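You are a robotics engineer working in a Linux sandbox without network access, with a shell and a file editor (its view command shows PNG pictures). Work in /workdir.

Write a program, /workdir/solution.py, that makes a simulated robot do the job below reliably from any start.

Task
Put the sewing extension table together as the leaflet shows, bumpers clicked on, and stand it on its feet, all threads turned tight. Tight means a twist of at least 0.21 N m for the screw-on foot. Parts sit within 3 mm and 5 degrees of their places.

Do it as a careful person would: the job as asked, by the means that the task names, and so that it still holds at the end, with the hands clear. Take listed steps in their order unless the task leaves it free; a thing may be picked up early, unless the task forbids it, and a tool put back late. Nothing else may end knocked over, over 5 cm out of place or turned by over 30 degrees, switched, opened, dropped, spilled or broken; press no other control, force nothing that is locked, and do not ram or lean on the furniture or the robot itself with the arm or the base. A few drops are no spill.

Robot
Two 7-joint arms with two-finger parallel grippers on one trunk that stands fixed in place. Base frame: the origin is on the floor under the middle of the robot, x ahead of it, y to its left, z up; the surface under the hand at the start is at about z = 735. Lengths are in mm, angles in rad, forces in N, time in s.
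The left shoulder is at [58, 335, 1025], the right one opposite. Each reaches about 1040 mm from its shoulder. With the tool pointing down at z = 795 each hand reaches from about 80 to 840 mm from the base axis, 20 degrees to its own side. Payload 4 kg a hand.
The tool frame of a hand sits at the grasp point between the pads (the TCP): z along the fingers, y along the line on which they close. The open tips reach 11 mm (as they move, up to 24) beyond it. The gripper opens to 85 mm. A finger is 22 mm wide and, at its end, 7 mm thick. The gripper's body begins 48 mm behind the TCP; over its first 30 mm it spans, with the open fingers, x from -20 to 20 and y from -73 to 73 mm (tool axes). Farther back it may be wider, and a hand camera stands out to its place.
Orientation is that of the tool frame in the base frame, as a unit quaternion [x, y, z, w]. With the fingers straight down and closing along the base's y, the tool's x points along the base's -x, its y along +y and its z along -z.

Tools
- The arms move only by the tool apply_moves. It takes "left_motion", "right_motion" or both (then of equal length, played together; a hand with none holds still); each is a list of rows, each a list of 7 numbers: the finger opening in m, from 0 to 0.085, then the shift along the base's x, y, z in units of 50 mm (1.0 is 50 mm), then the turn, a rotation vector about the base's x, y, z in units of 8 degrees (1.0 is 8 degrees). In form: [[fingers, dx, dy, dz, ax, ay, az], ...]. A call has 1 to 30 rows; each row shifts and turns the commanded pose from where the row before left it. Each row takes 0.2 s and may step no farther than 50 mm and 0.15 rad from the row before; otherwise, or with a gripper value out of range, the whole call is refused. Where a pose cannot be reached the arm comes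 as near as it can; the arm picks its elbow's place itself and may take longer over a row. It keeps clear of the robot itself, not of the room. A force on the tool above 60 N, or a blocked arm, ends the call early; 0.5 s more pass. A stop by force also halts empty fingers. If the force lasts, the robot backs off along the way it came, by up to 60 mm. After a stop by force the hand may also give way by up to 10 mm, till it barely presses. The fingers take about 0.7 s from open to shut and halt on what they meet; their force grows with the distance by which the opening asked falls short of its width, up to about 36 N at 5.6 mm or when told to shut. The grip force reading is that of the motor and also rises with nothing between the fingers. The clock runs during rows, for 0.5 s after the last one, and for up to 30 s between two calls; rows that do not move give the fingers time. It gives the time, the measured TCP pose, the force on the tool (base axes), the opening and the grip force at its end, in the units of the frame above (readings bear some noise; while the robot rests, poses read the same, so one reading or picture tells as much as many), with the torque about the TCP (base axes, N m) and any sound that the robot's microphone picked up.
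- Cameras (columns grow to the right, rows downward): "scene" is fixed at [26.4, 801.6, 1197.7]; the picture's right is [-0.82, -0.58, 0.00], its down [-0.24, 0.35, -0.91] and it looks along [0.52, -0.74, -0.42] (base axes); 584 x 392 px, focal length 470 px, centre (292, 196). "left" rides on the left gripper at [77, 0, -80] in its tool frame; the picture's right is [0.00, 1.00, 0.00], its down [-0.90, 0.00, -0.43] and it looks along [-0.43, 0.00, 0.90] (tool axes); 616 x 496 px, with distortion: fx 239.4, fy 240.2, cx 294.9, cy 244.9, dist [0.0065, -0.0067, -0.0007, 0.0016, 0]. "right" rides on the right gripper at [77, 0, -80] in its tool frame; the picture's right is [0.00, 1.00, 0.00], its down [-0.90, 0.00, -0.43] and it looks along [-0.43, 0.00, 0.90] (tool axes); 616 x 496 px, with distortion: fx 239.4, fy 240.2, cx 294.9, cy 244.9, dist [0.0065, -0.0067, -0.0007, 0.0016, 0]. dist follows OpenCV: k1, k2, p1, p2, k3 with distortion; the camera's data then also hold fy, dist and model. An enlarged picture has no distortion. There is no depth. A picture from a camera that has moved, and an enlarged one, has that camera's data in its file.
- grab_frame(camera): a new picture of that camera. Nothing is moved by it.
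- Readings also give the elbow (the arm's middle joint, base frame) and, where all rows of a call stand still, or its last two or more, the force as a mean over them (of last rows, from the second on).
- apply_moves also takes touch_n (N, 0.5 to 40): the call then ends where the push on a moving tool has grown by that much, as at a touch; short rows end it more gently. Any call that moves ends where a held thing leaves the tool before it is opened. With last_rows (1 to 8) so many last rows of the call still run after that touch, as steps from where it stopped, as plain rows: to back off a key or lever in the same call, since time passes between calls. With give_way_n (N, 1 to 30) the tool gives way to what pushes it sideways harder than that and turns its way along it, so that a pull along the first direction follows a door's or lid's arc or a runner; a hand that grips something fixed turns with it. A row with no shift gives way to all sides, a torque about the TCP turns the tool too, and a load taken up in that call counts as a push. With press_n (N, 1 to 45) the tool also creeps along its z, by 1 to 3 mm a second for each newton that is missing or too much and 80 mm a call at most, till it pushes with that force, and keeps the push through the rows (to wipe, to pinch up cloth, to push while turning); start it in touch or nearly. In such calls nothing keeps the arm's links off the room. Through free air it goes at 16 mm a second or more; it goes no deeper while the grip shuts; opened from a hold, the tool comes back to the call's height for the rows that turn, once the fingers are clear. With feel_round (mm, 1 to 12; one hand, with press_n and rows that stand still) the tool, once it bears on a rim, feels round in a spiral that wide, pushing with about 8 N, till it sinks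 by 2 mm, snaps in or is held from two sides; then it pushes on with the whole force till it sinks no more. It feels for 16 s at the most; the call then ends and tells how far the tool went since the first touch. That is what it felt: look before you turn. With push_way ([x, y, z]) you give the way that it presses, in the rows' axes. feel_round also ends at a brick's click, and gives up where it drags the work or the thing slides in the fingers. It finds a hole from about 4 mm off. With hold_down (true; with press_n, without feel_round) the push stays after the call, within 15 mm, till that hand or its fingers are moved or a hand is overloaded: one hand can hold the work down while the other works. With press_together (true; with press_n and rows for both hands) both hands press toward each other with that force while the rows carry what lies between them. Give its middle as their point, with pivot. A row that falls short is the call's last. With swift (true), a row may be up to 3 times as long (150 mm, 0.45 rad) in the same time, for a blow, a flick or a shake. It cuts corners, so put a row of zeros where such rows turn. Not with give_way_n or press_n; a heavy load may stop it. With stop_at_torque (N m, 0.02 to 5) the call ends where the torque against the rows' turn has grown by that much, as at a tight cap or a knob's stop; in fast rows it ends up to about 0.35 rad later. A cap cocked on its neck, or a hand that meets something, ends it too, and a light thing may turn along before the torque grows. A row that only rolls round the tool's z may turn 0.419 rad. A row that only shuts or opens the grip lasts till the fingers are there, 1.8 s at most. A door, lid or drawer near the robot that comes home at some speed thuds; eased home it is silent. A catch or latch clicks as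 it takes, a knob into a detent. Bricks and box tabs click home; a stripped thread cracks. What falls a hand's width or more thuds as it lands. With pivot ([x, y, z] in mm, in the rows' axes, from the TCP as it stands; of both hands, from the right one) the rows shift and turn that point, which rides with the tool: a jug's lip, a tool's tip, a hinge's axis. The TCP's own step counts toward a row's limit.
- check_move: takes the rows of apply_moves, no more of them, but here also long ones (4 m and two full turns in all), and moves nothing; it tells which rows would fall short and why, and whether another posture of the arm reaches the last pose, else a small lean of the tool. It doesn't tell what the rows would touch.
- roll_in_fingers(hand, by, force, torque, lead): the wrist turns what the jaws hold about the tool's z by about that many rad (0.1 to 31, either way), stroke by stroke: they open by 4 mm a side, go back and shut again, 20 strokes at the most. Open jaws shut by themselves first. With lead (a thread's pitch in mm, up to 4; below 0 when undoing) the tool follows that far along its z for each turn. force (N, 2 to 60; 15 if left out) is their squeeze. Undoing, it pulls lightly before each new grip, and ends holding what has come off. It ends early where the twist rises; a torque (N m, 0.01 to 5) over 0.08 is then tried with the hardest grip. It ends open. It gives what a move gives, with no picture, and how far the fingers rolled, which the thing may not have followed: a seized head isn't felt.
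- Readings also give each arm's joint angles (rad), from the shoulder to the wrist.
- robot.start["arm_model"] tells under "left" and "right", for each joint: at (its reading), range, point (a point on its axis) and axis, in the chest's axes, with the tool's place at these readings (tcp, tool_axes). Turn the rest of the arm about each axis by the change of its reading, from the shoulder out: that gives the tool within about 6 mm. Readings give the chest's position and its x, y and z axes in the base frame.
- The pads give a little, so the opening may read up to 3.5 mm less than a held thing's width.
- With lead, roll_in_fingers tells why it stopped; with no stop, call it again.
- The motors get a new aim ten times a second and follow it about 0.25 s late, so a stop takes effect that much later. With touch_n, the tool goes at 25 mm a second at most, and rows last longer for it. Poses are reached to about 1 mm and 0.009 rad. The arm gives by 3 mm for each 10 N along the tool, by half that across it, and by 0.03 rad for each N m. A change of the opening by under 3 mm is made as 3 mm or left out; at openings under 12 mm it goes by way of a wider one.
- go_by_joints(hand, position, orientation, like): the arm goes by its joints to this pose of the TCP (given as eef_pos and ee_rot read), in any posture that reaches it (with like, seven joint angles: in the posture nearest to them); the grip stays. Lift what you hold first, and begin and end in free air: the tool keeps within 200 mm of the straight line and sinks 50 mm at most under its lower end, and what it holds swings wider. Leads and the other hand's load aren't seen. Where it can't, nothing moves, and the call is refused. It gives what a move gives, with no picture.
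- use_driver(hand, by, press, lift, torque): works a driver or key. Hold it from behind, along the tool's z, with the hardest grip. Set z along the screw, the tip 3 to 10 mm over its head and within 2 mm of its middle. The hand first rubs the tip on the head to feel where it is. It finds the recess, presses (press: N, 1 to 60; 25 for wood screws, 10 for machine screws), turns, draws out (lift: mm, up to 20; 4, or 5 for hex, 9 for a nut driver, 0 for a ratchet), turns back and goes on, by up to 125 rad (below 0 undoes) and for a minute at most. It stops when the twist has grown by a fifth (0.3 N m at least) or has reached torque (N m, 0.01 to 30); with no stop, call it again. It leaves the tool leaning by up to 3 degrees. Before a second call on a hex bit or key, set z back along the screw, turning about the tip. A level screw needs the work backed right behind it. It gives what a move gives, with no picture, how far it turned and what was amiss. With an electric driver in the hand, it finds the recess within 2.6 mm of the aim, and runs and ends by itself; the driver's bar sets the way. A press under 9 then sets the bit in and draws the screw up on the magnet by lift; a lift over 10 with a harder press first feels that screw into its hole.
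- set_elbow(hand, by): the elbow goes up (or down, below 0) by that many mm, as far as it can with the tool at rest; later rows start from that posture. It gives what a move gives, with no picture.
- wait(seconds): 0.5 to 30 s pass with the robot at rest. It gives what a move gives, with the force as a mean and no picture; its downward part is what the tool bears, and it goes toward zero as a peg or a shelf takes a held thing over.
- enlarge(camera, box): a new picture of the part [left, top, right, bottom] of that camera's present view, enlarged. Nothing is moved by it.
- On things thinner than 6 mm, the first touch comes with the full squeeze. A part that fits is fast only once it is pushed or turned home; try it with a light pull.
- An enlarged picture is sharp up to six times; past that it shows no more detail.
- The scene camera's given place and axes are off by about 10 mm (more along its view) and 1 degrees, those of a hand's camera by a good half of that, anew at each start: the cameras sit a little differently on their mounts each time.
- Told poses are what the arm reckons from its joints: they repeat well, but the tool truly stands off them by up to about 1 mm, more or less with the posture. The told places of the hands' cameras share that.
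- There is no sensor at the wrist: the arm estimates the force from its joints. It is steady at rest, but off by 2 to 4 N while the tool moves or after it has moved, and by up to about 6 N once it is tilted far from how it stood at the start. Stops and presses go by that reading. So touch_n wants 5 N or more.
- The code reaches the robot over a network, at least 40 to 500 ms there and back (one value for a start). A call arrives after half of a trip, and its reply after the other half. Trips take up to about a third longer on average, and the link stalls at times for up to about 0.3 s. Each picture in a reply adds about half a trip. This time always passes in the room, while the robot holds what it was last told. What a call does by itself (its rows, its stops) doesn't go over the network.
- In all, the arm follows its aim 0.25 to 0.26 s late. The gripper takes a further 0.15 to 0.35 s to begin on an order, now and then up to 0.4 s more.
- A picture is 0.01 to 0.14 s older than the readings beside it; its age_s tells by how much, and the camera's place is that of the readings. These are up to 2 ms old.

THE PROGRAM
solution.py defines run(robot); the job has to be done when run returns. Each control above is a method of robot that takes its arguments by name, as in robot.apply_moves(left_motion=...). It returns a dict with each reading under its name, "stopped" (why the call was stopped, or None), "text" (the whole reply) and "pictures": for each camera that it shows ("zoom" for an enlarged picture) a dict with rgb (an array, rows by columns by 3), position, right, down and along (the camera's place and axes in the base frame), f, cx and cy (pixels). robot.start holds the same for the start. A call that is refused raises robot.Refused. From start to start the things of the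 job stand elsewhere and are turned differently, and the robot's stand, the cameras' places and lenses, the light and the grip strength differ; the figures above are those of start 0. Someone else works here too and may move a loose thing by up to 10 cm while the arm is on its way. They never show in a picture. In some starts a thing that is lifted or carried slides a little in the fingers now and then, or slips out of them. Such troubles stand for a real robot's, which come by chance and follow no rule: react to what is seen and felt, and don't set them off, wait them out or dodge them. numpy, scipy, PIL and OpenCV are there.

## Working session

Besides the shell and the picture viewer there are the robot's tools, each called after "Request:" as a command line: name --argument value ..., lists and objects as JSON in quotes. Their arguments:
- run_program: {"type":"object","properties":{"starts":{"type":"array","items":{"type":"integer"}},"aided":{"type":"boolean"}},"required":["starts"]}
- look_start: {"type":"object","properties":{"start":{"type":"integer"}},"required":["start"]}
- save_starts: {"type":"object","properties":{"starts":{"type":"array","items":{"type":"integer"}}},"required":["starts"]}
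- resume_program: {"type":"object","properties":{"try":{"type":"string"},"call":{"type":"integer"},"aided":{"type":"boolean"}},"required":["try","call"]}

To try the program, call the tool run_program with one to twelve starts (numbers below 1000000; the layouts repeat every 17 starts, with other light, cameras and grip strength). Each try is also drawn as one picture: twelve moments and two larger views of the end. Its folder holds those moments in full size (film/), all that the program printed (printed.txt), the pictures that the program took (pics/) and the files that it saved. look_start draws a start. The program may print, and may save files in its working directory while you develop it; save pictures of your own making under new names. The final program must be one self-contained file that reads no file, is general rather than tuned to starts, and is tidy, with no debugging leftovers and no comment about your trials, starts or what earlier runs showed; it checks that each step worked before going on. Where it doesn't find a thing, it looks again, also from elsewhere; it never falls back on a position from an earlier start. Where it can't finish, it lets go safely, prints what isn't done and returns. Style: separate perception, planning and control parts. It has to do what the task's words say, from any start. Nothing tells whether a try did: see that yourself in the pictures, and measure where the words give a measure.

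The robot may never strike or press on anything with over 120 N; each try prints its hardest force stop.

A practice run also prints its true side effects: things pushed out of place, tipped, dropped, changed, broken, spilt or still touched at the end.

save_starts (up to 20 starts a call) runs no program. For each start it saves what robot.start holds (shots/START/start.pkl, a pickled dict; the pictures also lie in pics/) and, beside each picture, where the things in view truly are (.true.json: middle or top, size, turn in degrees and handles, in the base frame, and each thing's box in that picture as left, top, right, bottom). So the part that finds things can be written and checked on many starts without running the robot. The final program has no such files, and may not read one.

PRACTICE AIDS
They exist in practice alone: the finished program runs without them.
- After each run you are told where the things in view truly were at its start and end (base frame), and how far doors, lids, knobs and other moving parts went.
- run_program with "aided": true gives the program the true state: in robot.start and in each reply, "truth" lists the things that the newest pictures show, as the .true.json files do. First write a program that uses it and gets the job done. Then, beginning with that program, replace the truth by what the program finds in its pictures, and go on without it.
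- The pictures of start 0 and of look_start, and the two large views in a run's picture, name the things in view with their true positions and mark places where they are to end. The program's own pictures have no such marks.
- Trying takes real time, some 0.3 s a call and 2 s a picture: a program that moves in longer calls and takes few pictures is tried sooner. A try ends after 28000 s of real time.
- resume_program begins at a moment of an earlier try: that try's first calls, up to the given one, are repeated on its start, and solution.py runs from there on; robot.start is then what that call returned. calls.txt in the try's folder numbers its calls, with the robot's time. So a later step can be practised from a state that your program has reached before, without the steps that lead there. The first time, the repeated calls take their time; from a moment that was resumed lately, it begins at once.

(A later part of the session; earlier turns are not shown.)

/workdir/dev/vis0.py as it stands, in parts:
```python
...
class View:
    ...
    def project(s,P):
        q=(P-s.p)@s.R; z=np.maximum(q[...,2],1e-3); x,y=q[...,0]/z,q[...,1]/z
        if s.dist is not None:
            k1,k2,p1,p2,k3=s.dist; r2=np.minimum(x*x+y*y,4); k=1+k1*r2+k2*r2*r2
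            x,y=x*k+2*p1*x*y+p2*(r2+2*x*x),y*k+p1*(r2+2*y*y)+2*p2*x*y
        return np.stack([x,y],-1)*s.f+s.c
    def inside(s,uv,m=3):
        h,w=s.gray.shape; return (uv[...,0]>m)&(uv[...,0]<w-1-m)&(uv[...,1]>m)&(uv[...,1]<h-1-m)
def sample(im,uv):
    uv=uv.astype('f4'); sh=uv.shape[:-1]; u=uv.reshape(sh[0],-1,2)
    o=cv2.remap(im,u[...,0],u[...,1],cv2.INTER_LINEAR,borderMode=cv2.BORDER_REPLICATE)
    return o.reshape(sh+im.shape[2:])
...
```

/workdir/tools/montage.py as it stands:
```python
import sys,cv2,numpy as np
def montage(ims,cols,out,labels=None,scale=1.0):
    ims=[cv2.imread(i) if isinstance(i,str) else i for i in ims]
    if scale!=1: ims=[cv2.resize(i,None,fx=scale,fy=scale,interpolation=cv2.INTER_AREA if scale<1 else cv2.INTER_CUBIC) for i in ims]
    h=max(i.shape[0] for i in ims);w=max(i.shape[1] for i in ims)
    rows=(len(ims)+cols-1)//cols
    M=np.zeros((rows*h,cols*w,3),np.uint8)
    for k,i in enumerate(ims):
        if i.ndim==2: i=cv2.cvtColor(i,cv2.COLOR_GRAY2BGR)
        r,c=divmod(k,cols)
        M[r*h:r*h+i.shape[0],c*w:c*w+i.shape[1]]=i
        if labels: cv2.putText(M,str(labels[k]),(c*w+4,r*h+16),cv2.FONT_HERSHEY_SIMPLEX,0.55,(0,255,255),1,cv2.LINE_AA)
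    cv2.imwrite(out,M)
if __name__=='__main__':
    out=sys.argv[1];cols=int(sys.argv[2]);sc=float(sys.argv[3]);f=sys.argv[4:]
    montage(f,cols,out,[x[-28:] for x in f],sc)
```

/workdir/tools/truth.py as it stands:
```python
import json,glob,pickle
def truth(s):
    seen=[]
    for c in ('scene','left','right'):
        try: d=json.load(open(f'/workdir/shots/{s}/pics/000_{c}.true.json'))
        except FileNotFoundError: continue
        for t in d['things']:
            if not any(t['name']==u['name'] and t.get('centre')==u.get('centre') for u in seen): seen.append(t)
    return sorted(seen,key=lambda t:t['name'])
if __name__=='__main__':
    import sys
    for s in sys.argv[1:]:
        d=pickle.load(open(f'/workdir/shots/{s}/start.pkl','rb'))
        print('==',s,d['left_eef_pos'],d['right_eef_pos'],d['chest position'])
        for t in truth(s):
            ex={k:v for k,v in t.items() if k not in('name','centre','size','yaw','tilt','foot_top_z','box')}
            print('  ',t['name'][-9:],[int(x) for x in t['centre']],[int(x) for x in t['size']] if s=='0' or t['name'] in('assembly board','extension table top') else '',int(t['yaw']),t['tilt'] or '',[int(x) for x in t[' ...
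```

```bash
cd /workdir
df -h /workdir | tail -1; cd dev; cat > room.py <<'E'
import pickle,sys
sys.path.insert(0,'/workdir/tools')
from montage import montage
from truth import truth
from vis0 import *
ims=[]
for s in (10,3,13,9):
    d=pickle.load(open(f'/workdir/shots/{s}/start.pkl','rb')); v=View(d['pictures']['scene'])
    b=[t for t in truth(s) if t['name']=='assembly board'][0]['centre']
    Y,X=np.meshgrid(np.arange(1000,-900,-2.5),np.arange(700,-500,-2.5))
    P=np.stack([X+b[0],Y+b[1],0*X+735],-1); uv=v.project(P)
    im=sample(v.rgb,uv)[...,::-1].copy(); im[~v.inside(uv)]=0
    for y in range(-800,1001,200): cv2.line(im,(int((1000-y)/2.5),0),(int((1000-y)/2.5),480),(255,0,0) if y else (0,0,255),1)
    for x in range(-400,701,200): cv2.line(im,(0,int((700-x)/2.5)),(760,int((700-x)/2.5)),(255,0,0) if x else (0,0,255),1)
    ims.append(im)
montage(ims,2,'/workdir/view/m.png')
E
python3 room.py
```

```text
/dev/vda        252G  1.6G   80G   2% /
```

View /workdir/view/m.png

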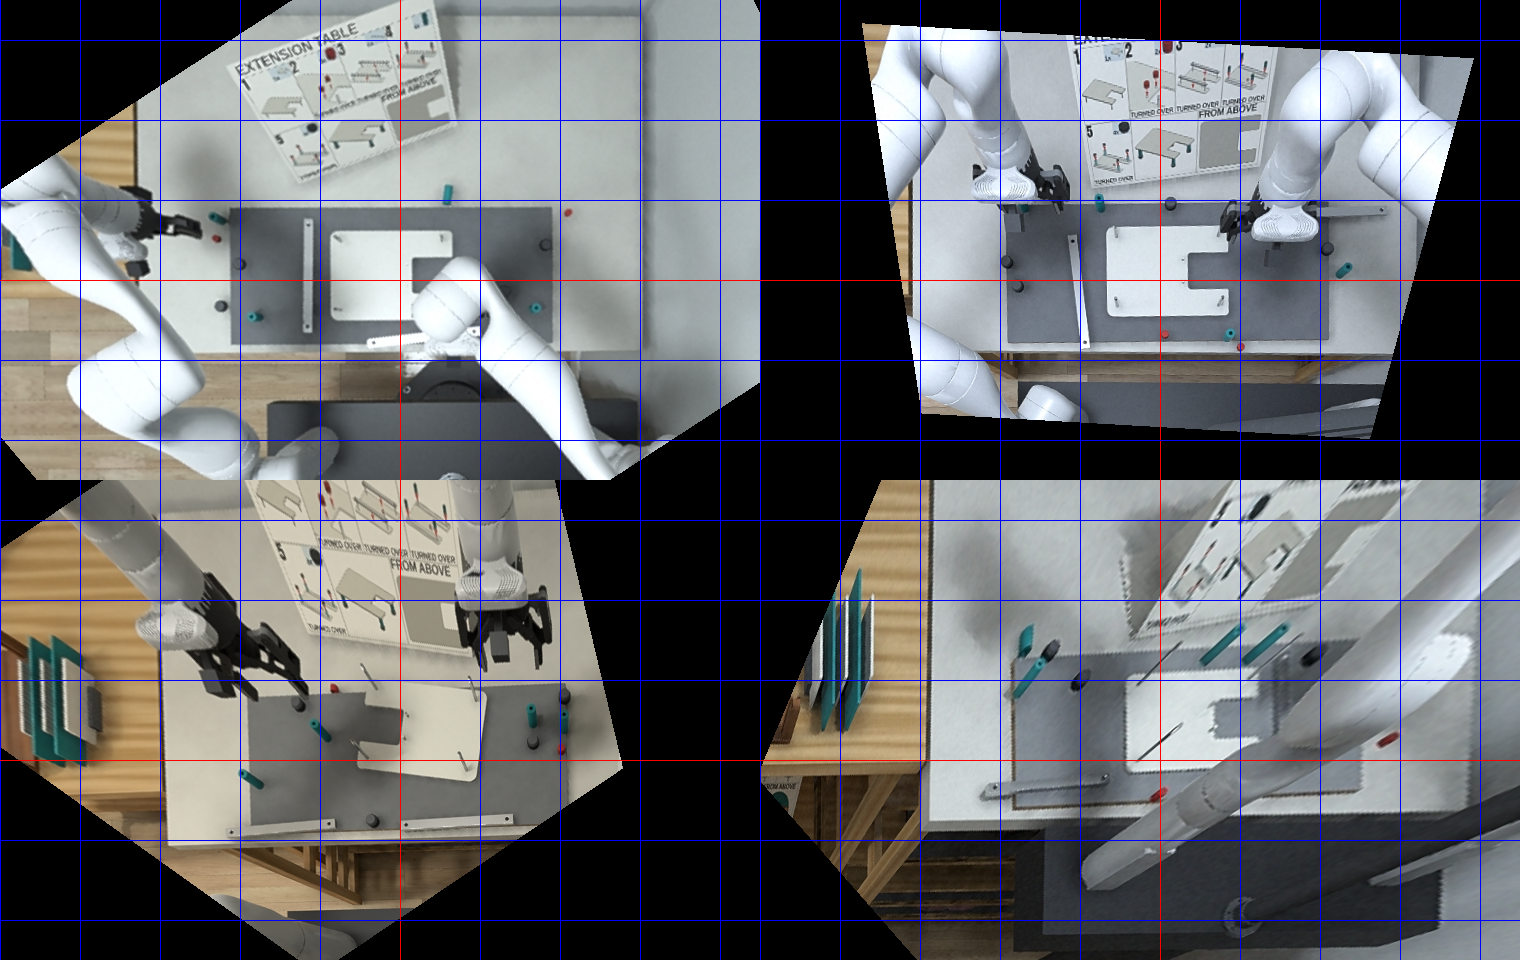

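```bash
cd /workdir; ls -la . dev tools runs
```

```text
.:
total 48
drwxr-xr-x 10 agent agent 4096 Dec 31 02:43 .
drwxr-xr-x 22 root  root  4096 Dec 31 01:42 ..
drwx------  3 agent agent 4096 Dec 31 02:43 .config
drwxr-xr-x  3 agent agent 4096 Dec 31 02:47 dev
drwxr-xr-x  2 agent agent 4096 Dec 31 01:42 pics
drwxr-xr-x 16 agent agent 4096 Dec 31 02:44 runs
drwxr-xr-x 19 agent agent 4096 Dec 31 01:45 shots
-rw-r--r--  1 agent agent  382 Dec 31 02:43 solution.py
drwxr-xr-x  3 agent agent 4096 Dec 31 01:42 start0
drwxr-xr-x  2 agent agent 4096 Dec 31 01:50 tools
drwxr-xr-x  2 agent agent 4096 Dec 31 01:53 view

dev:
total 48
drwxr-xr-x  3 agent agent 4096 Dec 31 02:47 .
drwxr-xr-x 10 agent agent 4096 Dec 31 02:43 ..
drwxr-xr-x  2 agent agent 4096 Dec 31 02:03 __pycache__
-rw-r--r--  1 agent agent 3691 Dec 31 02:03 base.py
-rw-r--r--  1 agent agent 1569 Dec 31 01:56 geom0.py
-rw-r--r--  1 agent agent 1904 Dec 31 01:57 geom1.py
-rw-r--r--  1 agent agent  859 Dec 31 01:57 geom2.py
-rw-r--r--  1 agent agent  768 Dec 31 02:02 hand.py
-rw-r--r--  1 agent agent 1427 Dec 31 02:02 kin0.py
-rw-r--r--  1 agent agent  819 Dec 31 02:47 room.py
-rw-r--r--  1 agent agent 2181 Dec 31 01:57 vis0.py
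-rw-r--r--  1 agent agent  240 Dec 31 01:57 x4.npy

runs:
total 64
drwxr-xr-x 16 agent agent 4096 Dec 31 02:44 .
drwxr-xr-x 10 agent agent 4096 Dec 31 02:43 ..
drwxr-xr-x  4 agent agent 4096 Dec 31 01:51 002_start4
drwxr-xr-x  4 agent agent 4096 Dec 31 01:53 003_start4
drwxr-xr-x  4 agent agent 4096 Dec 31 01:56 004_start4
drwxr-xr-x  4 agent agent 4096 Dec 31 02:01 005_start4
drwxr-xr-x  4 agent agent 4096 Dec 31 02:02 006_start4
drwxr-xr-x  4 agent agent 4096 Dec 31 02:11 007_start4
drwxr-xr-x  4 agent agent 4096 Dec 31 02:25 008_start4
drwxr-xr-x  4 agent agent 4096 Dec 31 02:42 009_start4
drwxr-xr-x  4 agent agent 4096 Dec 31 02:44 010_start106
drwxr-xr-x  4 agent agent 4096 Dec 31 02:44 010_start21
drwxr-xr-x  4 agent agent 4096 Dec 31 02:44 010_start38
drwxr-xr-x  4 agent agent 4096 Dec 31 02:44 010_start55
drwxr-xr-x  4 agent agent 4096 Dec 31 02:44 010_start72
drwxr-xr-x  4 agent agent 4096 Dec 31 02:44 010_start89

tools:
total 16
drwxr-xr-x  2 agent agent 4096 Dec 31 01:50 .
drwxr-xr-x 10 agent agent 4096 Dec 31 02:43 ..
-rw-r--r--  1 agent agent  880 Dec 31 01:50 montage.py
-rw-r--r--  1 agent agent  991 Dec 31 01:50 truth.py
```

```bash
cd /workdir; cat dev/base.py; cat dev/kin0.py; cat dev/vis0.py
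```

```text
import numpy as np, time, pickle
from scipy.spatial.transform import Rotation as Rot
DOWN=np.array([[-1.,0,0],[0,1,0],[0,0,-1]])
def rz(a): return Rot.from_rotvec([0,0,np.radians(a)]).as_matrix()
def ry(a): return Rot.from_rotvec([0,np.radians(a),0]).as_matrix()
def rx(a): return Rot.from_rotvec([np.radians(a),0,0]).as_matrix()
class Bot:
    def __init__(s,robot):
        s.r=robot; s.last=robot.start; s.op={h:min(85,robot.start[h+'_opening']) for h in('left','right')}; s.shots=[]
    def call(s,name,**k):
        t=time.time()
        r=getattr(s.r,name)(**k)
        if 'left_eef_pos' in r: s.last=r
        s.dt=time.time()-t
        return r
    def pose(s,h): return np.array(s.last[h+'_eef_pos']),Rot.from_quat(s.last[h+'_ee_rot']).as_matrix()
    def rows(s,h,p,R,op=None,v=45,w=0.14):
        p0,R0=s.pose(h)
        if op is not None: s.op[h]=op
        d=np.array(p)-p0; rv=Rot.from_matrix(R@R0.T).as_rotvec()
        n=int(max(1,np.ceil(np.linalg.norm(d)/v),np.ceil(np.linalg.norm(rv)/w)))
        return [[s.op[h]/1000,*(d/n/50),*(np.degrees(rv)/8/n)]]*n
    def go(s,h,p,R,op=None,v=45,w=0.14,**k):
        rows=s.rows(h,p,R,op,v,w)
        for i in range(0,len(rows),30):
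            r=s.call('apply_moves',**{h+'_motion':[[float(x) for x in q] for q in rows[i:i+30]]},**k)
            if r['stopped']: print('STOP',r['stopped']);break
        return r
    def rel(s,h,d=(0,0,0),rv=(0,0,0),n=1,op=None,**k):
        if op is not None: s.op[h]=op
        row=[s.op[h]/1000,*(np.array(d)/n/50),*(np.array(rv)/8/n)]
        return s.call('apply_moves',**{h+'_motion':[[float(x) for x in row]]*n},**k)
    def show(s,h,tag=''):
        r=s.last
        print(tag,'t',r['t'],'p',r[h+'_eef_pos'],'q',r[h+'_ee_rot'],'F',r.get(h+'_mean force',r[h+'_ft_force']),'T',r[h+'_torque'],'op',r[h+'_opening'],r[h+'_grip_force'],'stop',r['stopped'],'dt %.1f'%s.dt)
        ex=[l for l in r['text'].split('\n') if not l.startswith(('t:','left_','right_','chest','left joints','right joints'))]
        if ex: print('    ',ex)
    def cam(s,h):
        p,R=s.pose(h)
        C=np.array([[0,1,0],[-.902,0,-.431],[-.431,0,.902]]).T
        return p+R@np.array([77,0,-80.]),R@C
    def zoom(s,h,P,z=6):
        c,R=s.cam(h); q=R.T@(np.array(P)-c); u=294.9+239.4*q[0]/q[2]; v=244.9+240.2*q[1]/q[2]
        w,hh=616/z/2,496/z/2
        u=min(max(u,w),616-w); v=min(max(v,hh),496-hh)
        r=s.call('enlarge',camera=h,box=[float(u-w),float(v-hh),float(u+w),float(v+hh)])
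        s.shots.append((h,s.last,r['pictures']['zoom'])); return r['pictures']['zoom']
    def grab(s,h):
        r=s.call('grab_frame',camera=h); s.shots.append((h,s.last,r['pictures'][h])); return r['pictures'][h]
    def save(s): pickle.dump(s.shots,open('shots.pkl','wb'))
from kin0 import Chain
np.set_printoptions(precision=2,suppress=True,linewidth=200)
def _gj(b,h,p,R,j3=0):
    if not hasattr(b,'ch'): b.ch={k:Chain(pickle.load(open('/workdir/shots/4/start.pkl','rb')),k) for k in('left','right')}
    ch=b.ch[h]
    q=ch.ik(np.array(p,float),R,[0,.5,0,1.5,0,1.1,0],j3); q=(q+np.pi)%(2*np.pi)-np.pi
    return b.call('go_by_joints',hand=h,position=[float(x) for x in p],orientation=Rot.from_matrix(R).as_quat().tolist(),like=q.tolist())
Bot.gj=_gj
def _show(s,h,tag=''):
    r=s.last
    ex=[l for l in r['text'].split('\n') if not l.startswith(('t:','left_','right_','chest','left joints','right joints','stopped'))]
    print(tag,'t',r['t'],r[h+'_eef_pos'],'F',r.get(h+'_mean force',r[h+'_ft_force']),'T',r[h+'_torque'],'op',r[h+'_opening'],r[h+'_grip_force'],(r['stopped'] or '')[:110],'dt %.0f'%s.dt,ex or '')
Bot.show=_show
def _at(b,h,p,R,n=2):
    for i in range(n): r=b.go(h,p,R)
    return r
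Bot.at=_at
import numpy as np
from scipy.spatial.transform import Rotation as Rot
def skew(a): return np.array([[0,-a[2],a[1]],[a[2],0,-a[0]],[-a[1],a[0],0]])
class Chain:
    def __init__(s,start,h):
        m=start['arm_model'][h]; C=np.array(start['chest axes']).T; c=np.array(start['chest position'])
        s.q0=np.array(m['at']); s.lim=np.array(m['range'])
        s.pt=np.array(m['point'])@C.T+c; ax=np.array(m['axis'])@C.T; s.ax=ax/np.linalg.norm(ax,axis=1)[:,None]
        s.tcp=C@m['tcp']+c; u,_,vt=np.linalg.svd(C@np.array(m['tool_axes']).T); s.R=u@vt
        s.K=np.array([skew(a) for a in s.ax]); s.K2=s.K@s.K
    def fk(s,q):
        d=q-s.q0; Rs=np.eye(3)+np.sin(d)[:,None,None]*s.K+(1-np.cos(d))[:,None,None]*s.K2
        R=np.eye(3);t=np.zeros(3);pts=np.empty((7,3));axs=np.empty((7,3))
        for i in range(7):
            pts[i]=R@s.pt[i]+t; axs[i]=R@s.ax[i]; R=R@Rs[i]; t=pts[i]-R@s.pt[i]
        return R@s.tcp+t,R@s.R,pts,axs
    def ik(s,p,R,q,j3=None):
        q=np.array(q,float)
        for it in range(40):
            tp,tR,pts,axs=s.fk(q)
            e=np.r_[(p-tp)/300,Rot.from_matrix(R@tR.T).as_rotvec()]
            J=np.vstack([np.cross(axs,tp-pts).T/300,axs.T])
            if j3 is not None: J=np.vstack([J,np.eye(7)[2]]); e=np.r_[e,j3-q[2]]
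            if abs(e).max()<1e-3: return q
            dq=J.T@np.linalg.solve(J@J.T+1e-3*np.eye(len(e)),e); q+=dq*min(1,.6/abs(dq).max())
        return None
import numpy as np,cv2
from scipy.spatial.transform import Rotation as Rot
from scipy.optimize import least_squares
from scipy import ndimage
def rotv(v): return Rot.from_rotvec(v).as_matrix()
def rz(a): return rotv([0,0,np.radians(a)])
class View:
    def __init__(s,pic,d=np.zeros(6)):
        s.pic=pic; s.rgb=pic['rgb']; s.gray=s.rgb.astype('f4').mean(2)
        R=np.array([pic['right'],pic['down'],pic['along']],float).T
        u,_,vt=np.linalg.svd(R); s.R0=u@vt; s.p0=np.array(pic['position'],float)
        s.f=np.array([pic['f'],pic.get('fy',pic['f'])]); s.c=np.array([pic['cx'],pic['cy']])-0.5
        s.dist=pic.get('dist'); s.set(d)
    def set(s,d):
        s.p=s.p0+s.R0@d[:3]; s.R=s.R0@rotv(d[3:6])
    def project(s,P):
        q=(P-s.p)@s.R; z=np.maximum(q[...,2],1e-3); x,y=q[...,0]/z,q[...,1]/z
        if s.dist is not None:
            k1,k2,p1,p2,k3=s.dist; r2=np.minimum(x*x+y*y,4); k=1+k1*r2+k2*r2*r2
            x,y=x*k+2*p1*x*y+p2*(r2+2*x*x),y*k+p1*(r2+2*y*y)+2*p2*x*y
        return np.stack([x,y],-1)*s.f+s.c
    def inside(s,uv,m=3):
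        h,w=s.gray.shape; return (uv[...,0]>m)&(uv[...,0]<w-1-m)&(uv[...,1]>m)&(uv[...,1]<h-1-m)
def sample(im,uv):
    uv=uv.astype('f4'); sh=uv.shape[:-1]; u=uv.reshape(sh[0],-1,2)
    o=cv2.remap(im,u[...,0],u[...,1],cv2.INTER_LINEAR,borderMode=cv2.BORDER_REPLICATE)
    return o.reshape(sh+im.shape[2:])
def search(v,P,T,N,reach,pol=-1,im=None,minc=4):
    uv=v.project(P); t=v.project(P+T*.1)-uv; t/=np.linalg.norm(t,axis=1)[:,None]+1e-9
    n=np.stack([t[:,1],-t[:,0]],1); dn=((v.project(P+N*.1)-uv)*n).sum(1); n*=np.sign(dn)[:,None]
    s=np.arange(-reach-2,reach+2.1,.5)
    g=uv[:,None,None]+n[:,None,None]*s[None,:,None,None]+t[:,None,None]*np.array([-2,-1,0,1,2])[None,None,:,None]
    pr=sample(v.gray if im is None else im,g).mean(2)
    d=ndimage.gaussian_filter1d(pr,1.6,axis=1,order=1)*2
    d=(d*pol if pol else abs(d))[:,3:-3]; s=s[3:-3]
    k=d.argmax(1); kk=np.clip(k,1,len(s)-2); i=np.arange(len(k))
    a,b,c=d[i,kk-1],d[i,kk],d[i,kk+1]
    off=s[kk]+.5*np.clip(.5*(a-c)/np.minimum(a-2*b+c,-1e-6),-1,1)
    e=uv+n*off[:,None]
    ok=(k==kk)&(b>minc)&v.inside(e)&v.inside(uv)
    return e,n,ok,b
```

```bash
cd /workdir; cat dev/geom1.py; cat tools/truth.py; cat tools/montage.py; python3 tools/truth.py 0 4; ls shots/0 shots/0/pics; cat shots/0/pics/*scene*.true.json | head -80
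```

```text
import pickle,sys
from vis0 import *
np.set_printoptions(precision=2,suppress=True,linewidth=200)
S=pickle.load(open('/workdir/runs/004_start4/shots.pkl','rb'))
V=[View(p) for h,r,p in S]
def outline(sh):
    L,W,nx,nw=sh
    segs=[((-132,W),(132,W)),((132,-W),(-132,-W)),((-L,-92),(-L,92)),((L,92),(L,52)),((L,-52),(L,-92)),((144,nw),(60,nw)),((nx,35),(nx,-35)),((60,-nw),(144,-nw))]
    P=[];T=[]
    for (a,b),n in zip(segs,(66,66,46,10,10,21,18,21)):
        a,b=np.array(a+(0.,)),np.array(b+(0.,)); P.append(np.linspace(a,b,n)); T.append(np.tile((b-a)/np.linalg.norm(b-a),(n,1)))
    P=np.vstack(P);T=np.vstack(T); return P,T,np.cross([0,0,1],T)
x=np.array([0,0,0,0,0,0,490,94,749,-91,150,110,50,45.])
def model(x):
    P,T,N=outline(x[10:14]); R=rz(x[9]); return P@R.T+x[6:9],T@R.T,N@R.T
def run(x,free,reaches,sel):
  for reach in reaches:
    P,T,N=model(x); M=[]
    for k,v in enumerate(V):
        if not sel(k): continue
        v.set(x[:6]); hid=((v.p-P)*N).sum(1)<0
        sc=v.f[0]/240
        e,n,ok,b=search(v,P,T,N,max(3,reach*sc)); ok&=hid
        M.append((k,v,ok,e[ok],n[ok],np.linalg.norm(P[ok]-v.p,axis=1)/v.f[0]))
    def res(y,split=False):
        z=x.copy(); z[free]=y; P,_,_=model(z); o=[]
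        for k,v,ok,e,n,w in M:
            v.set(z[:6]); o.append(((v.project(P[ok])-e)*n).sum(1)*w)
        return o if split else np.concatenate(o)
    r=least_squares(res,x[free],loss='cauchy',f_scale=max(.2,reach/8),x_scale='jac'); x=x.copy(); x[free]=r.x
  o=res(x[free],True)
  print(x[:3],np.degrees(x[3:6]),x[6:],'mad',np.median(abs(np.concatenate(o))))
  return x,M,o
x,M,o=run(x,[0,1,2,3,4,5,6,7,9],[10,6,3,2],lambda k:k%6==0)
x,M,o=run(x,[0,1,2,3,4,5,6,7,9],[2,1],lambda k:k%6)
x,M,o=run(x,[0,1,2,3,4,5,6,7,8,9],[1],lambda k:k%6)
x,M,o=run(x,list(range(14)),[1],lambda k:k%6)
np.save('/workdir/dev/x4.npy',x)
for g in range(9): run(x,[6,7,8,9],[1],lambda k:k%6 and k//6==g)
import json,glob,pickle
def truth(s):
    seen=[]
    for c in ('scene','left','right'):
        try: d=json.load(open(f'/workdir/shots/{s}/pics/000_{c}.true.json'))
        except FileNotFoundError: continue
        for t in d['things']:
            if not any(t['name']==u['name'] and t.get('centre')==u.get('centre') for u in seen): seen.append(t)
    return sorted(seen,key=lambda t:t['name'])
if __name__=='__main__':
    import sys
    for s in sys.argv[1:]:
        d=pickle.load(open(f'/workdir/shots/{s}/start.pkl','rb'))
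        print('==',s,d['left_eef_pos'],d['right_eef_pos'],d['chest position'])
        for t in truth(s):
            ex={k:v for k,v in t.items() if k not in('name','centre','size','yaw','tilt','foot_top_z','box')}
            print('  ',t['name'][-9:],[int(x) for x in t['centre']],[int(x) for x in t['size']] if s=='0' or t['name'] in('assembly board','extension table top') else '',int(t['yaw']),t['tilt'] or '',[int(x) for x in t['foot_top_z']],ex or '')
import sys,cv2,numpy as np
def montage(ims,cols,out,labels=None,scale=1.0):
    ims=[cv2.imread(i) if isinstance(i,str) else i for i in ims]
    if scale!=1: ims=[cv2.resize(i,None,fx=scale,fy=scale,interpolation=cv2.INTER_AREA if scale<1 else cv2.INTER_CUBIC) for i in ims]
    h=max(i.shape[0] for i in ims);w=max(i.shape[1] for i in ims)
    rows=(len(ims)+cols-1)//cols
    M=np.zeros((rows*h,cols*w,3),np.uint8)
    for k,i in enumerate(ims):
        if i.ndim==2: i=cv2.cvtColor(i,cv2.COLOR_GRAY2BGR)
        r,c=divmod(k,cols)
        M[r*h:r*h+i.shape[0],c*w:c*w+i.shape[1]]=i
        if labels: cv2.putText(M,str(labels[k]),(c*w+4,r*h+16),cv2.FONT_HERSHEY_SIMPLEX,0.55,(0,255,255),1,cv2.LINE_AA)
    cv2.imwrite(out,M)
if __name__=='__main__':
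    out=sys.argv[1];cols=int(sys.argv[2]);sc=float(sys.argv[3]);f=sys.argv[4:]
    montage(f,cols,out,[x[-28:] for x in f],sc)
== 0 [512.1, 266.5, 1024.0] [531.0, -113.9, 1017.6] [0.0, -0.1, 1024.8]
   bly board [530, 50, 739] [800, 340, 9] -90  [735, 744] 
   table top [530, 50, 778] [300, 220, 67] -90  [744, 811] 
   leaflet [880, -45, 868] [420, 193, 265] -84  [735, 1000] 
   ed bumper [394, 473, 743] [18, 18, 16] 176  [735, 751] 
   ed bumper [542, -326, 752] [18, 18, 16] 128  [744, 760] 
   w-on foot [377, 367, 753] [29, 29, 18] 148  [744, 762] 
   w-on foot [489, -389, 744] [29, 29, 18] 76  [735, 753] 
   w-on foot [672, 410, 753] [29, 29, 18] 88  [744, 762] 
   w-on foot [709, -134, 750] [29, 29, 18] 46 27 [732, 767] 
   ble brace [711, 239, 745] [280, 22, 8] -84 15 [735, 756] 
   ble brace [530, -155, 748] [280, 22, 8] 1  [744, 752] 
   table leg [555, 341, 767] [22, 22, 46] 58  [744, 790] 
   table leg [450, -229, 767] [22, 22, 46] -110  [744, 790] 
   table leg [473, 247, 767] [22, 22, 46] 11  [744, 790] 
   table leg [398, -301, 767] [22, 22, 46] 149  [744, 790] 
== 4 [549.0, 411.2, 1010.1] [452.2, -84.7, 1051.7] [0.0, -0.1, 1024.7]
   bly board [490, 94, 739] [800, 340, 9] -91  [735, 744] 
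   table top [490, 94, 778] [300, 220, 67] -91  [744, 811] 
   leaflet [816, 168, 868]  -84  [735, 1000] 
   ed bumper [349, 158, 752]  -144  [744, 760] 
   ed bumper [630, 7, 752]  -172  [744, 760] 
   w-on foot [434, 541, 744]  73 180 [735, 753] 
   w-on foot [338, -167, 753]  -115  [744, 762] 
   w-on foot [378, 431, 753]  -134  [744, 762] 
   w-on foot [375, -255, 753]  101  [744, 762] 
   ble brace [494, 299, 748]  -2  [744, 752] 
   ble brace [486, -111, 748]  0  [744, 752] 
   table leg [545, 463, 767]  -78  [744, 790] 
   table leg [346, -24, 767]  142  [744, 790] 
   table leg [492, 445, 767]  -37  [744, 790] 
   table leg [502, -184, 767]  139  [744, 790] 
shots/0:
pics
start.pkl

shots/0/pics:
000_left.json
000_left.png
000_left.true.json
000_right.json
000_right.png
000_right.true.json
000_scene.json
000_scene.png
000_scene.true.json
{"time_s": 0.0, "things": [{"name": "extension table top", "centre": [530.0, 50.0, 778.0], "size": [300.0, 220.0, 67.0], "yaw": -90.0, "tilt": 0, "foot_top_z": [744.0, 811.0], "box": [218, 153, 380, 253]}, {"name": "table brace", "centre": [711.0, 239.0, 745.0], "size": [280.0, 22.0, 8.0], "yaw": -84.0, "tilt": 15, "foot_top_z": [735.0, 756.0], "box": [114, 193, 222, 250]}, {"name": "table brace", "centre": [530.0, -155.0, 748.0], "size": [280.0, 22.0, 8.0], "yaw": 1.0, "tilt": 0, "foot_top_z": [744.0, 752.0], "box": [299, 162, 407, 194]}, {"name": "table leg", "centre": [555.0, 341.0, 767.0], "size": [22.0, 22.0, 46.0], "yaw": 58.0, "tilt": 0, "foot_top_z": [744.0, 790.0], "box": [183, 239, 198, 270]}, {"name": "table leg", "centre": [450.0, -229.0, 767.0], "size": [22.0, 22.0, 46.0], "yaw": -110.0, "tilt": 0, "foot_top_z": [744.0, 790.0], "box": [389, 157, 400, 178]}, {"name": "table leg", "centre": [473.0, 247.0, 767.0], "size":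 [22.0, 22.0, 46.0], "yaw": 11.0, "tilt": 0, "foot_top_z": [744.0, 790.0], "box": [259, 231, 272, 261]}, {"name": "table leg", "centre": [398.0, -301.0, 767.0], "size": [22.0, 22.0, 46.0], "yaw": 149.0, "tilt": 0, "foot_top_z": [744.0, 790.0], "box": [420, 154, 432, 174]}, {"name": "red bumper", "centre": [394.0, 473.0, 743.0], "size": [18.0, 18.0, 16.0], "yaw": 176.0, "tilt": 0, "foot_top_z": [735.0, 751.0], "box": [197, 345, 212, 364]}, {"name": "red bumper", "centre": [542.0, -326.0, 752.0], "size": [18.0, 18.0, 16.0], "yaw": 128.0, "tilt": 0, "foot_top_z": [744.0, 760.0], "box": [373, 151, 380, 159]}, {"name": "screw-on foot", "centre": [377.0, 367.0, 753.0], "size": [29.0, 29.0, 18.0], "yaw": 148.0, "tilt": 0, "foot_top_z": [744.0, 762.0], "box": [256, 301, 277, 322]}, {"name": "screw-on foot", "centre": [489.0, -389.0, 744.0], "size": [29.0, 29.0, 18.0], "yaw": 76.0, "tilt": 0, "foot_top_z": [735.0, 753.0], "box": [399, 151, 410, 160]}, {"name": "screw-on foot", "centre": [672.0, 410.0, 753.0], "size": [29.0, 29.0, 18.0], "yaw": 88.0, "tilt": 0, "foot_top_z": [744.0, 762.0], "box": [102, 250, 121, 267]}, {"name": "screw-on foot", "centre": [709.0, -134.0, 750.0], "size": [29.0, 29.0, 18.0], "yaw": 46.0, "tilt": 27, "foot_top_z": [732.0, 767.0], "box": [279, 158, 291, 168]}, {"name": "assembly board", "centre": [530.0, 50.0, 739.0], "size": [800.0, 340.0, 9.0], "yaw": -90.0, "tilt": 0, "foot_top_z": [735.0, 744.0], "box": [81, 145, 446, 360]}, {"name": "leaflet", "centre": [880.0, -45.0, 868.0], "size": [420.0, 193.0, 265.0], "yaw": -84.0, "tilt": 0, "foot_top_z": [735.0, 1000.0], "box": [122, 55, 284, 201]}]}
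```

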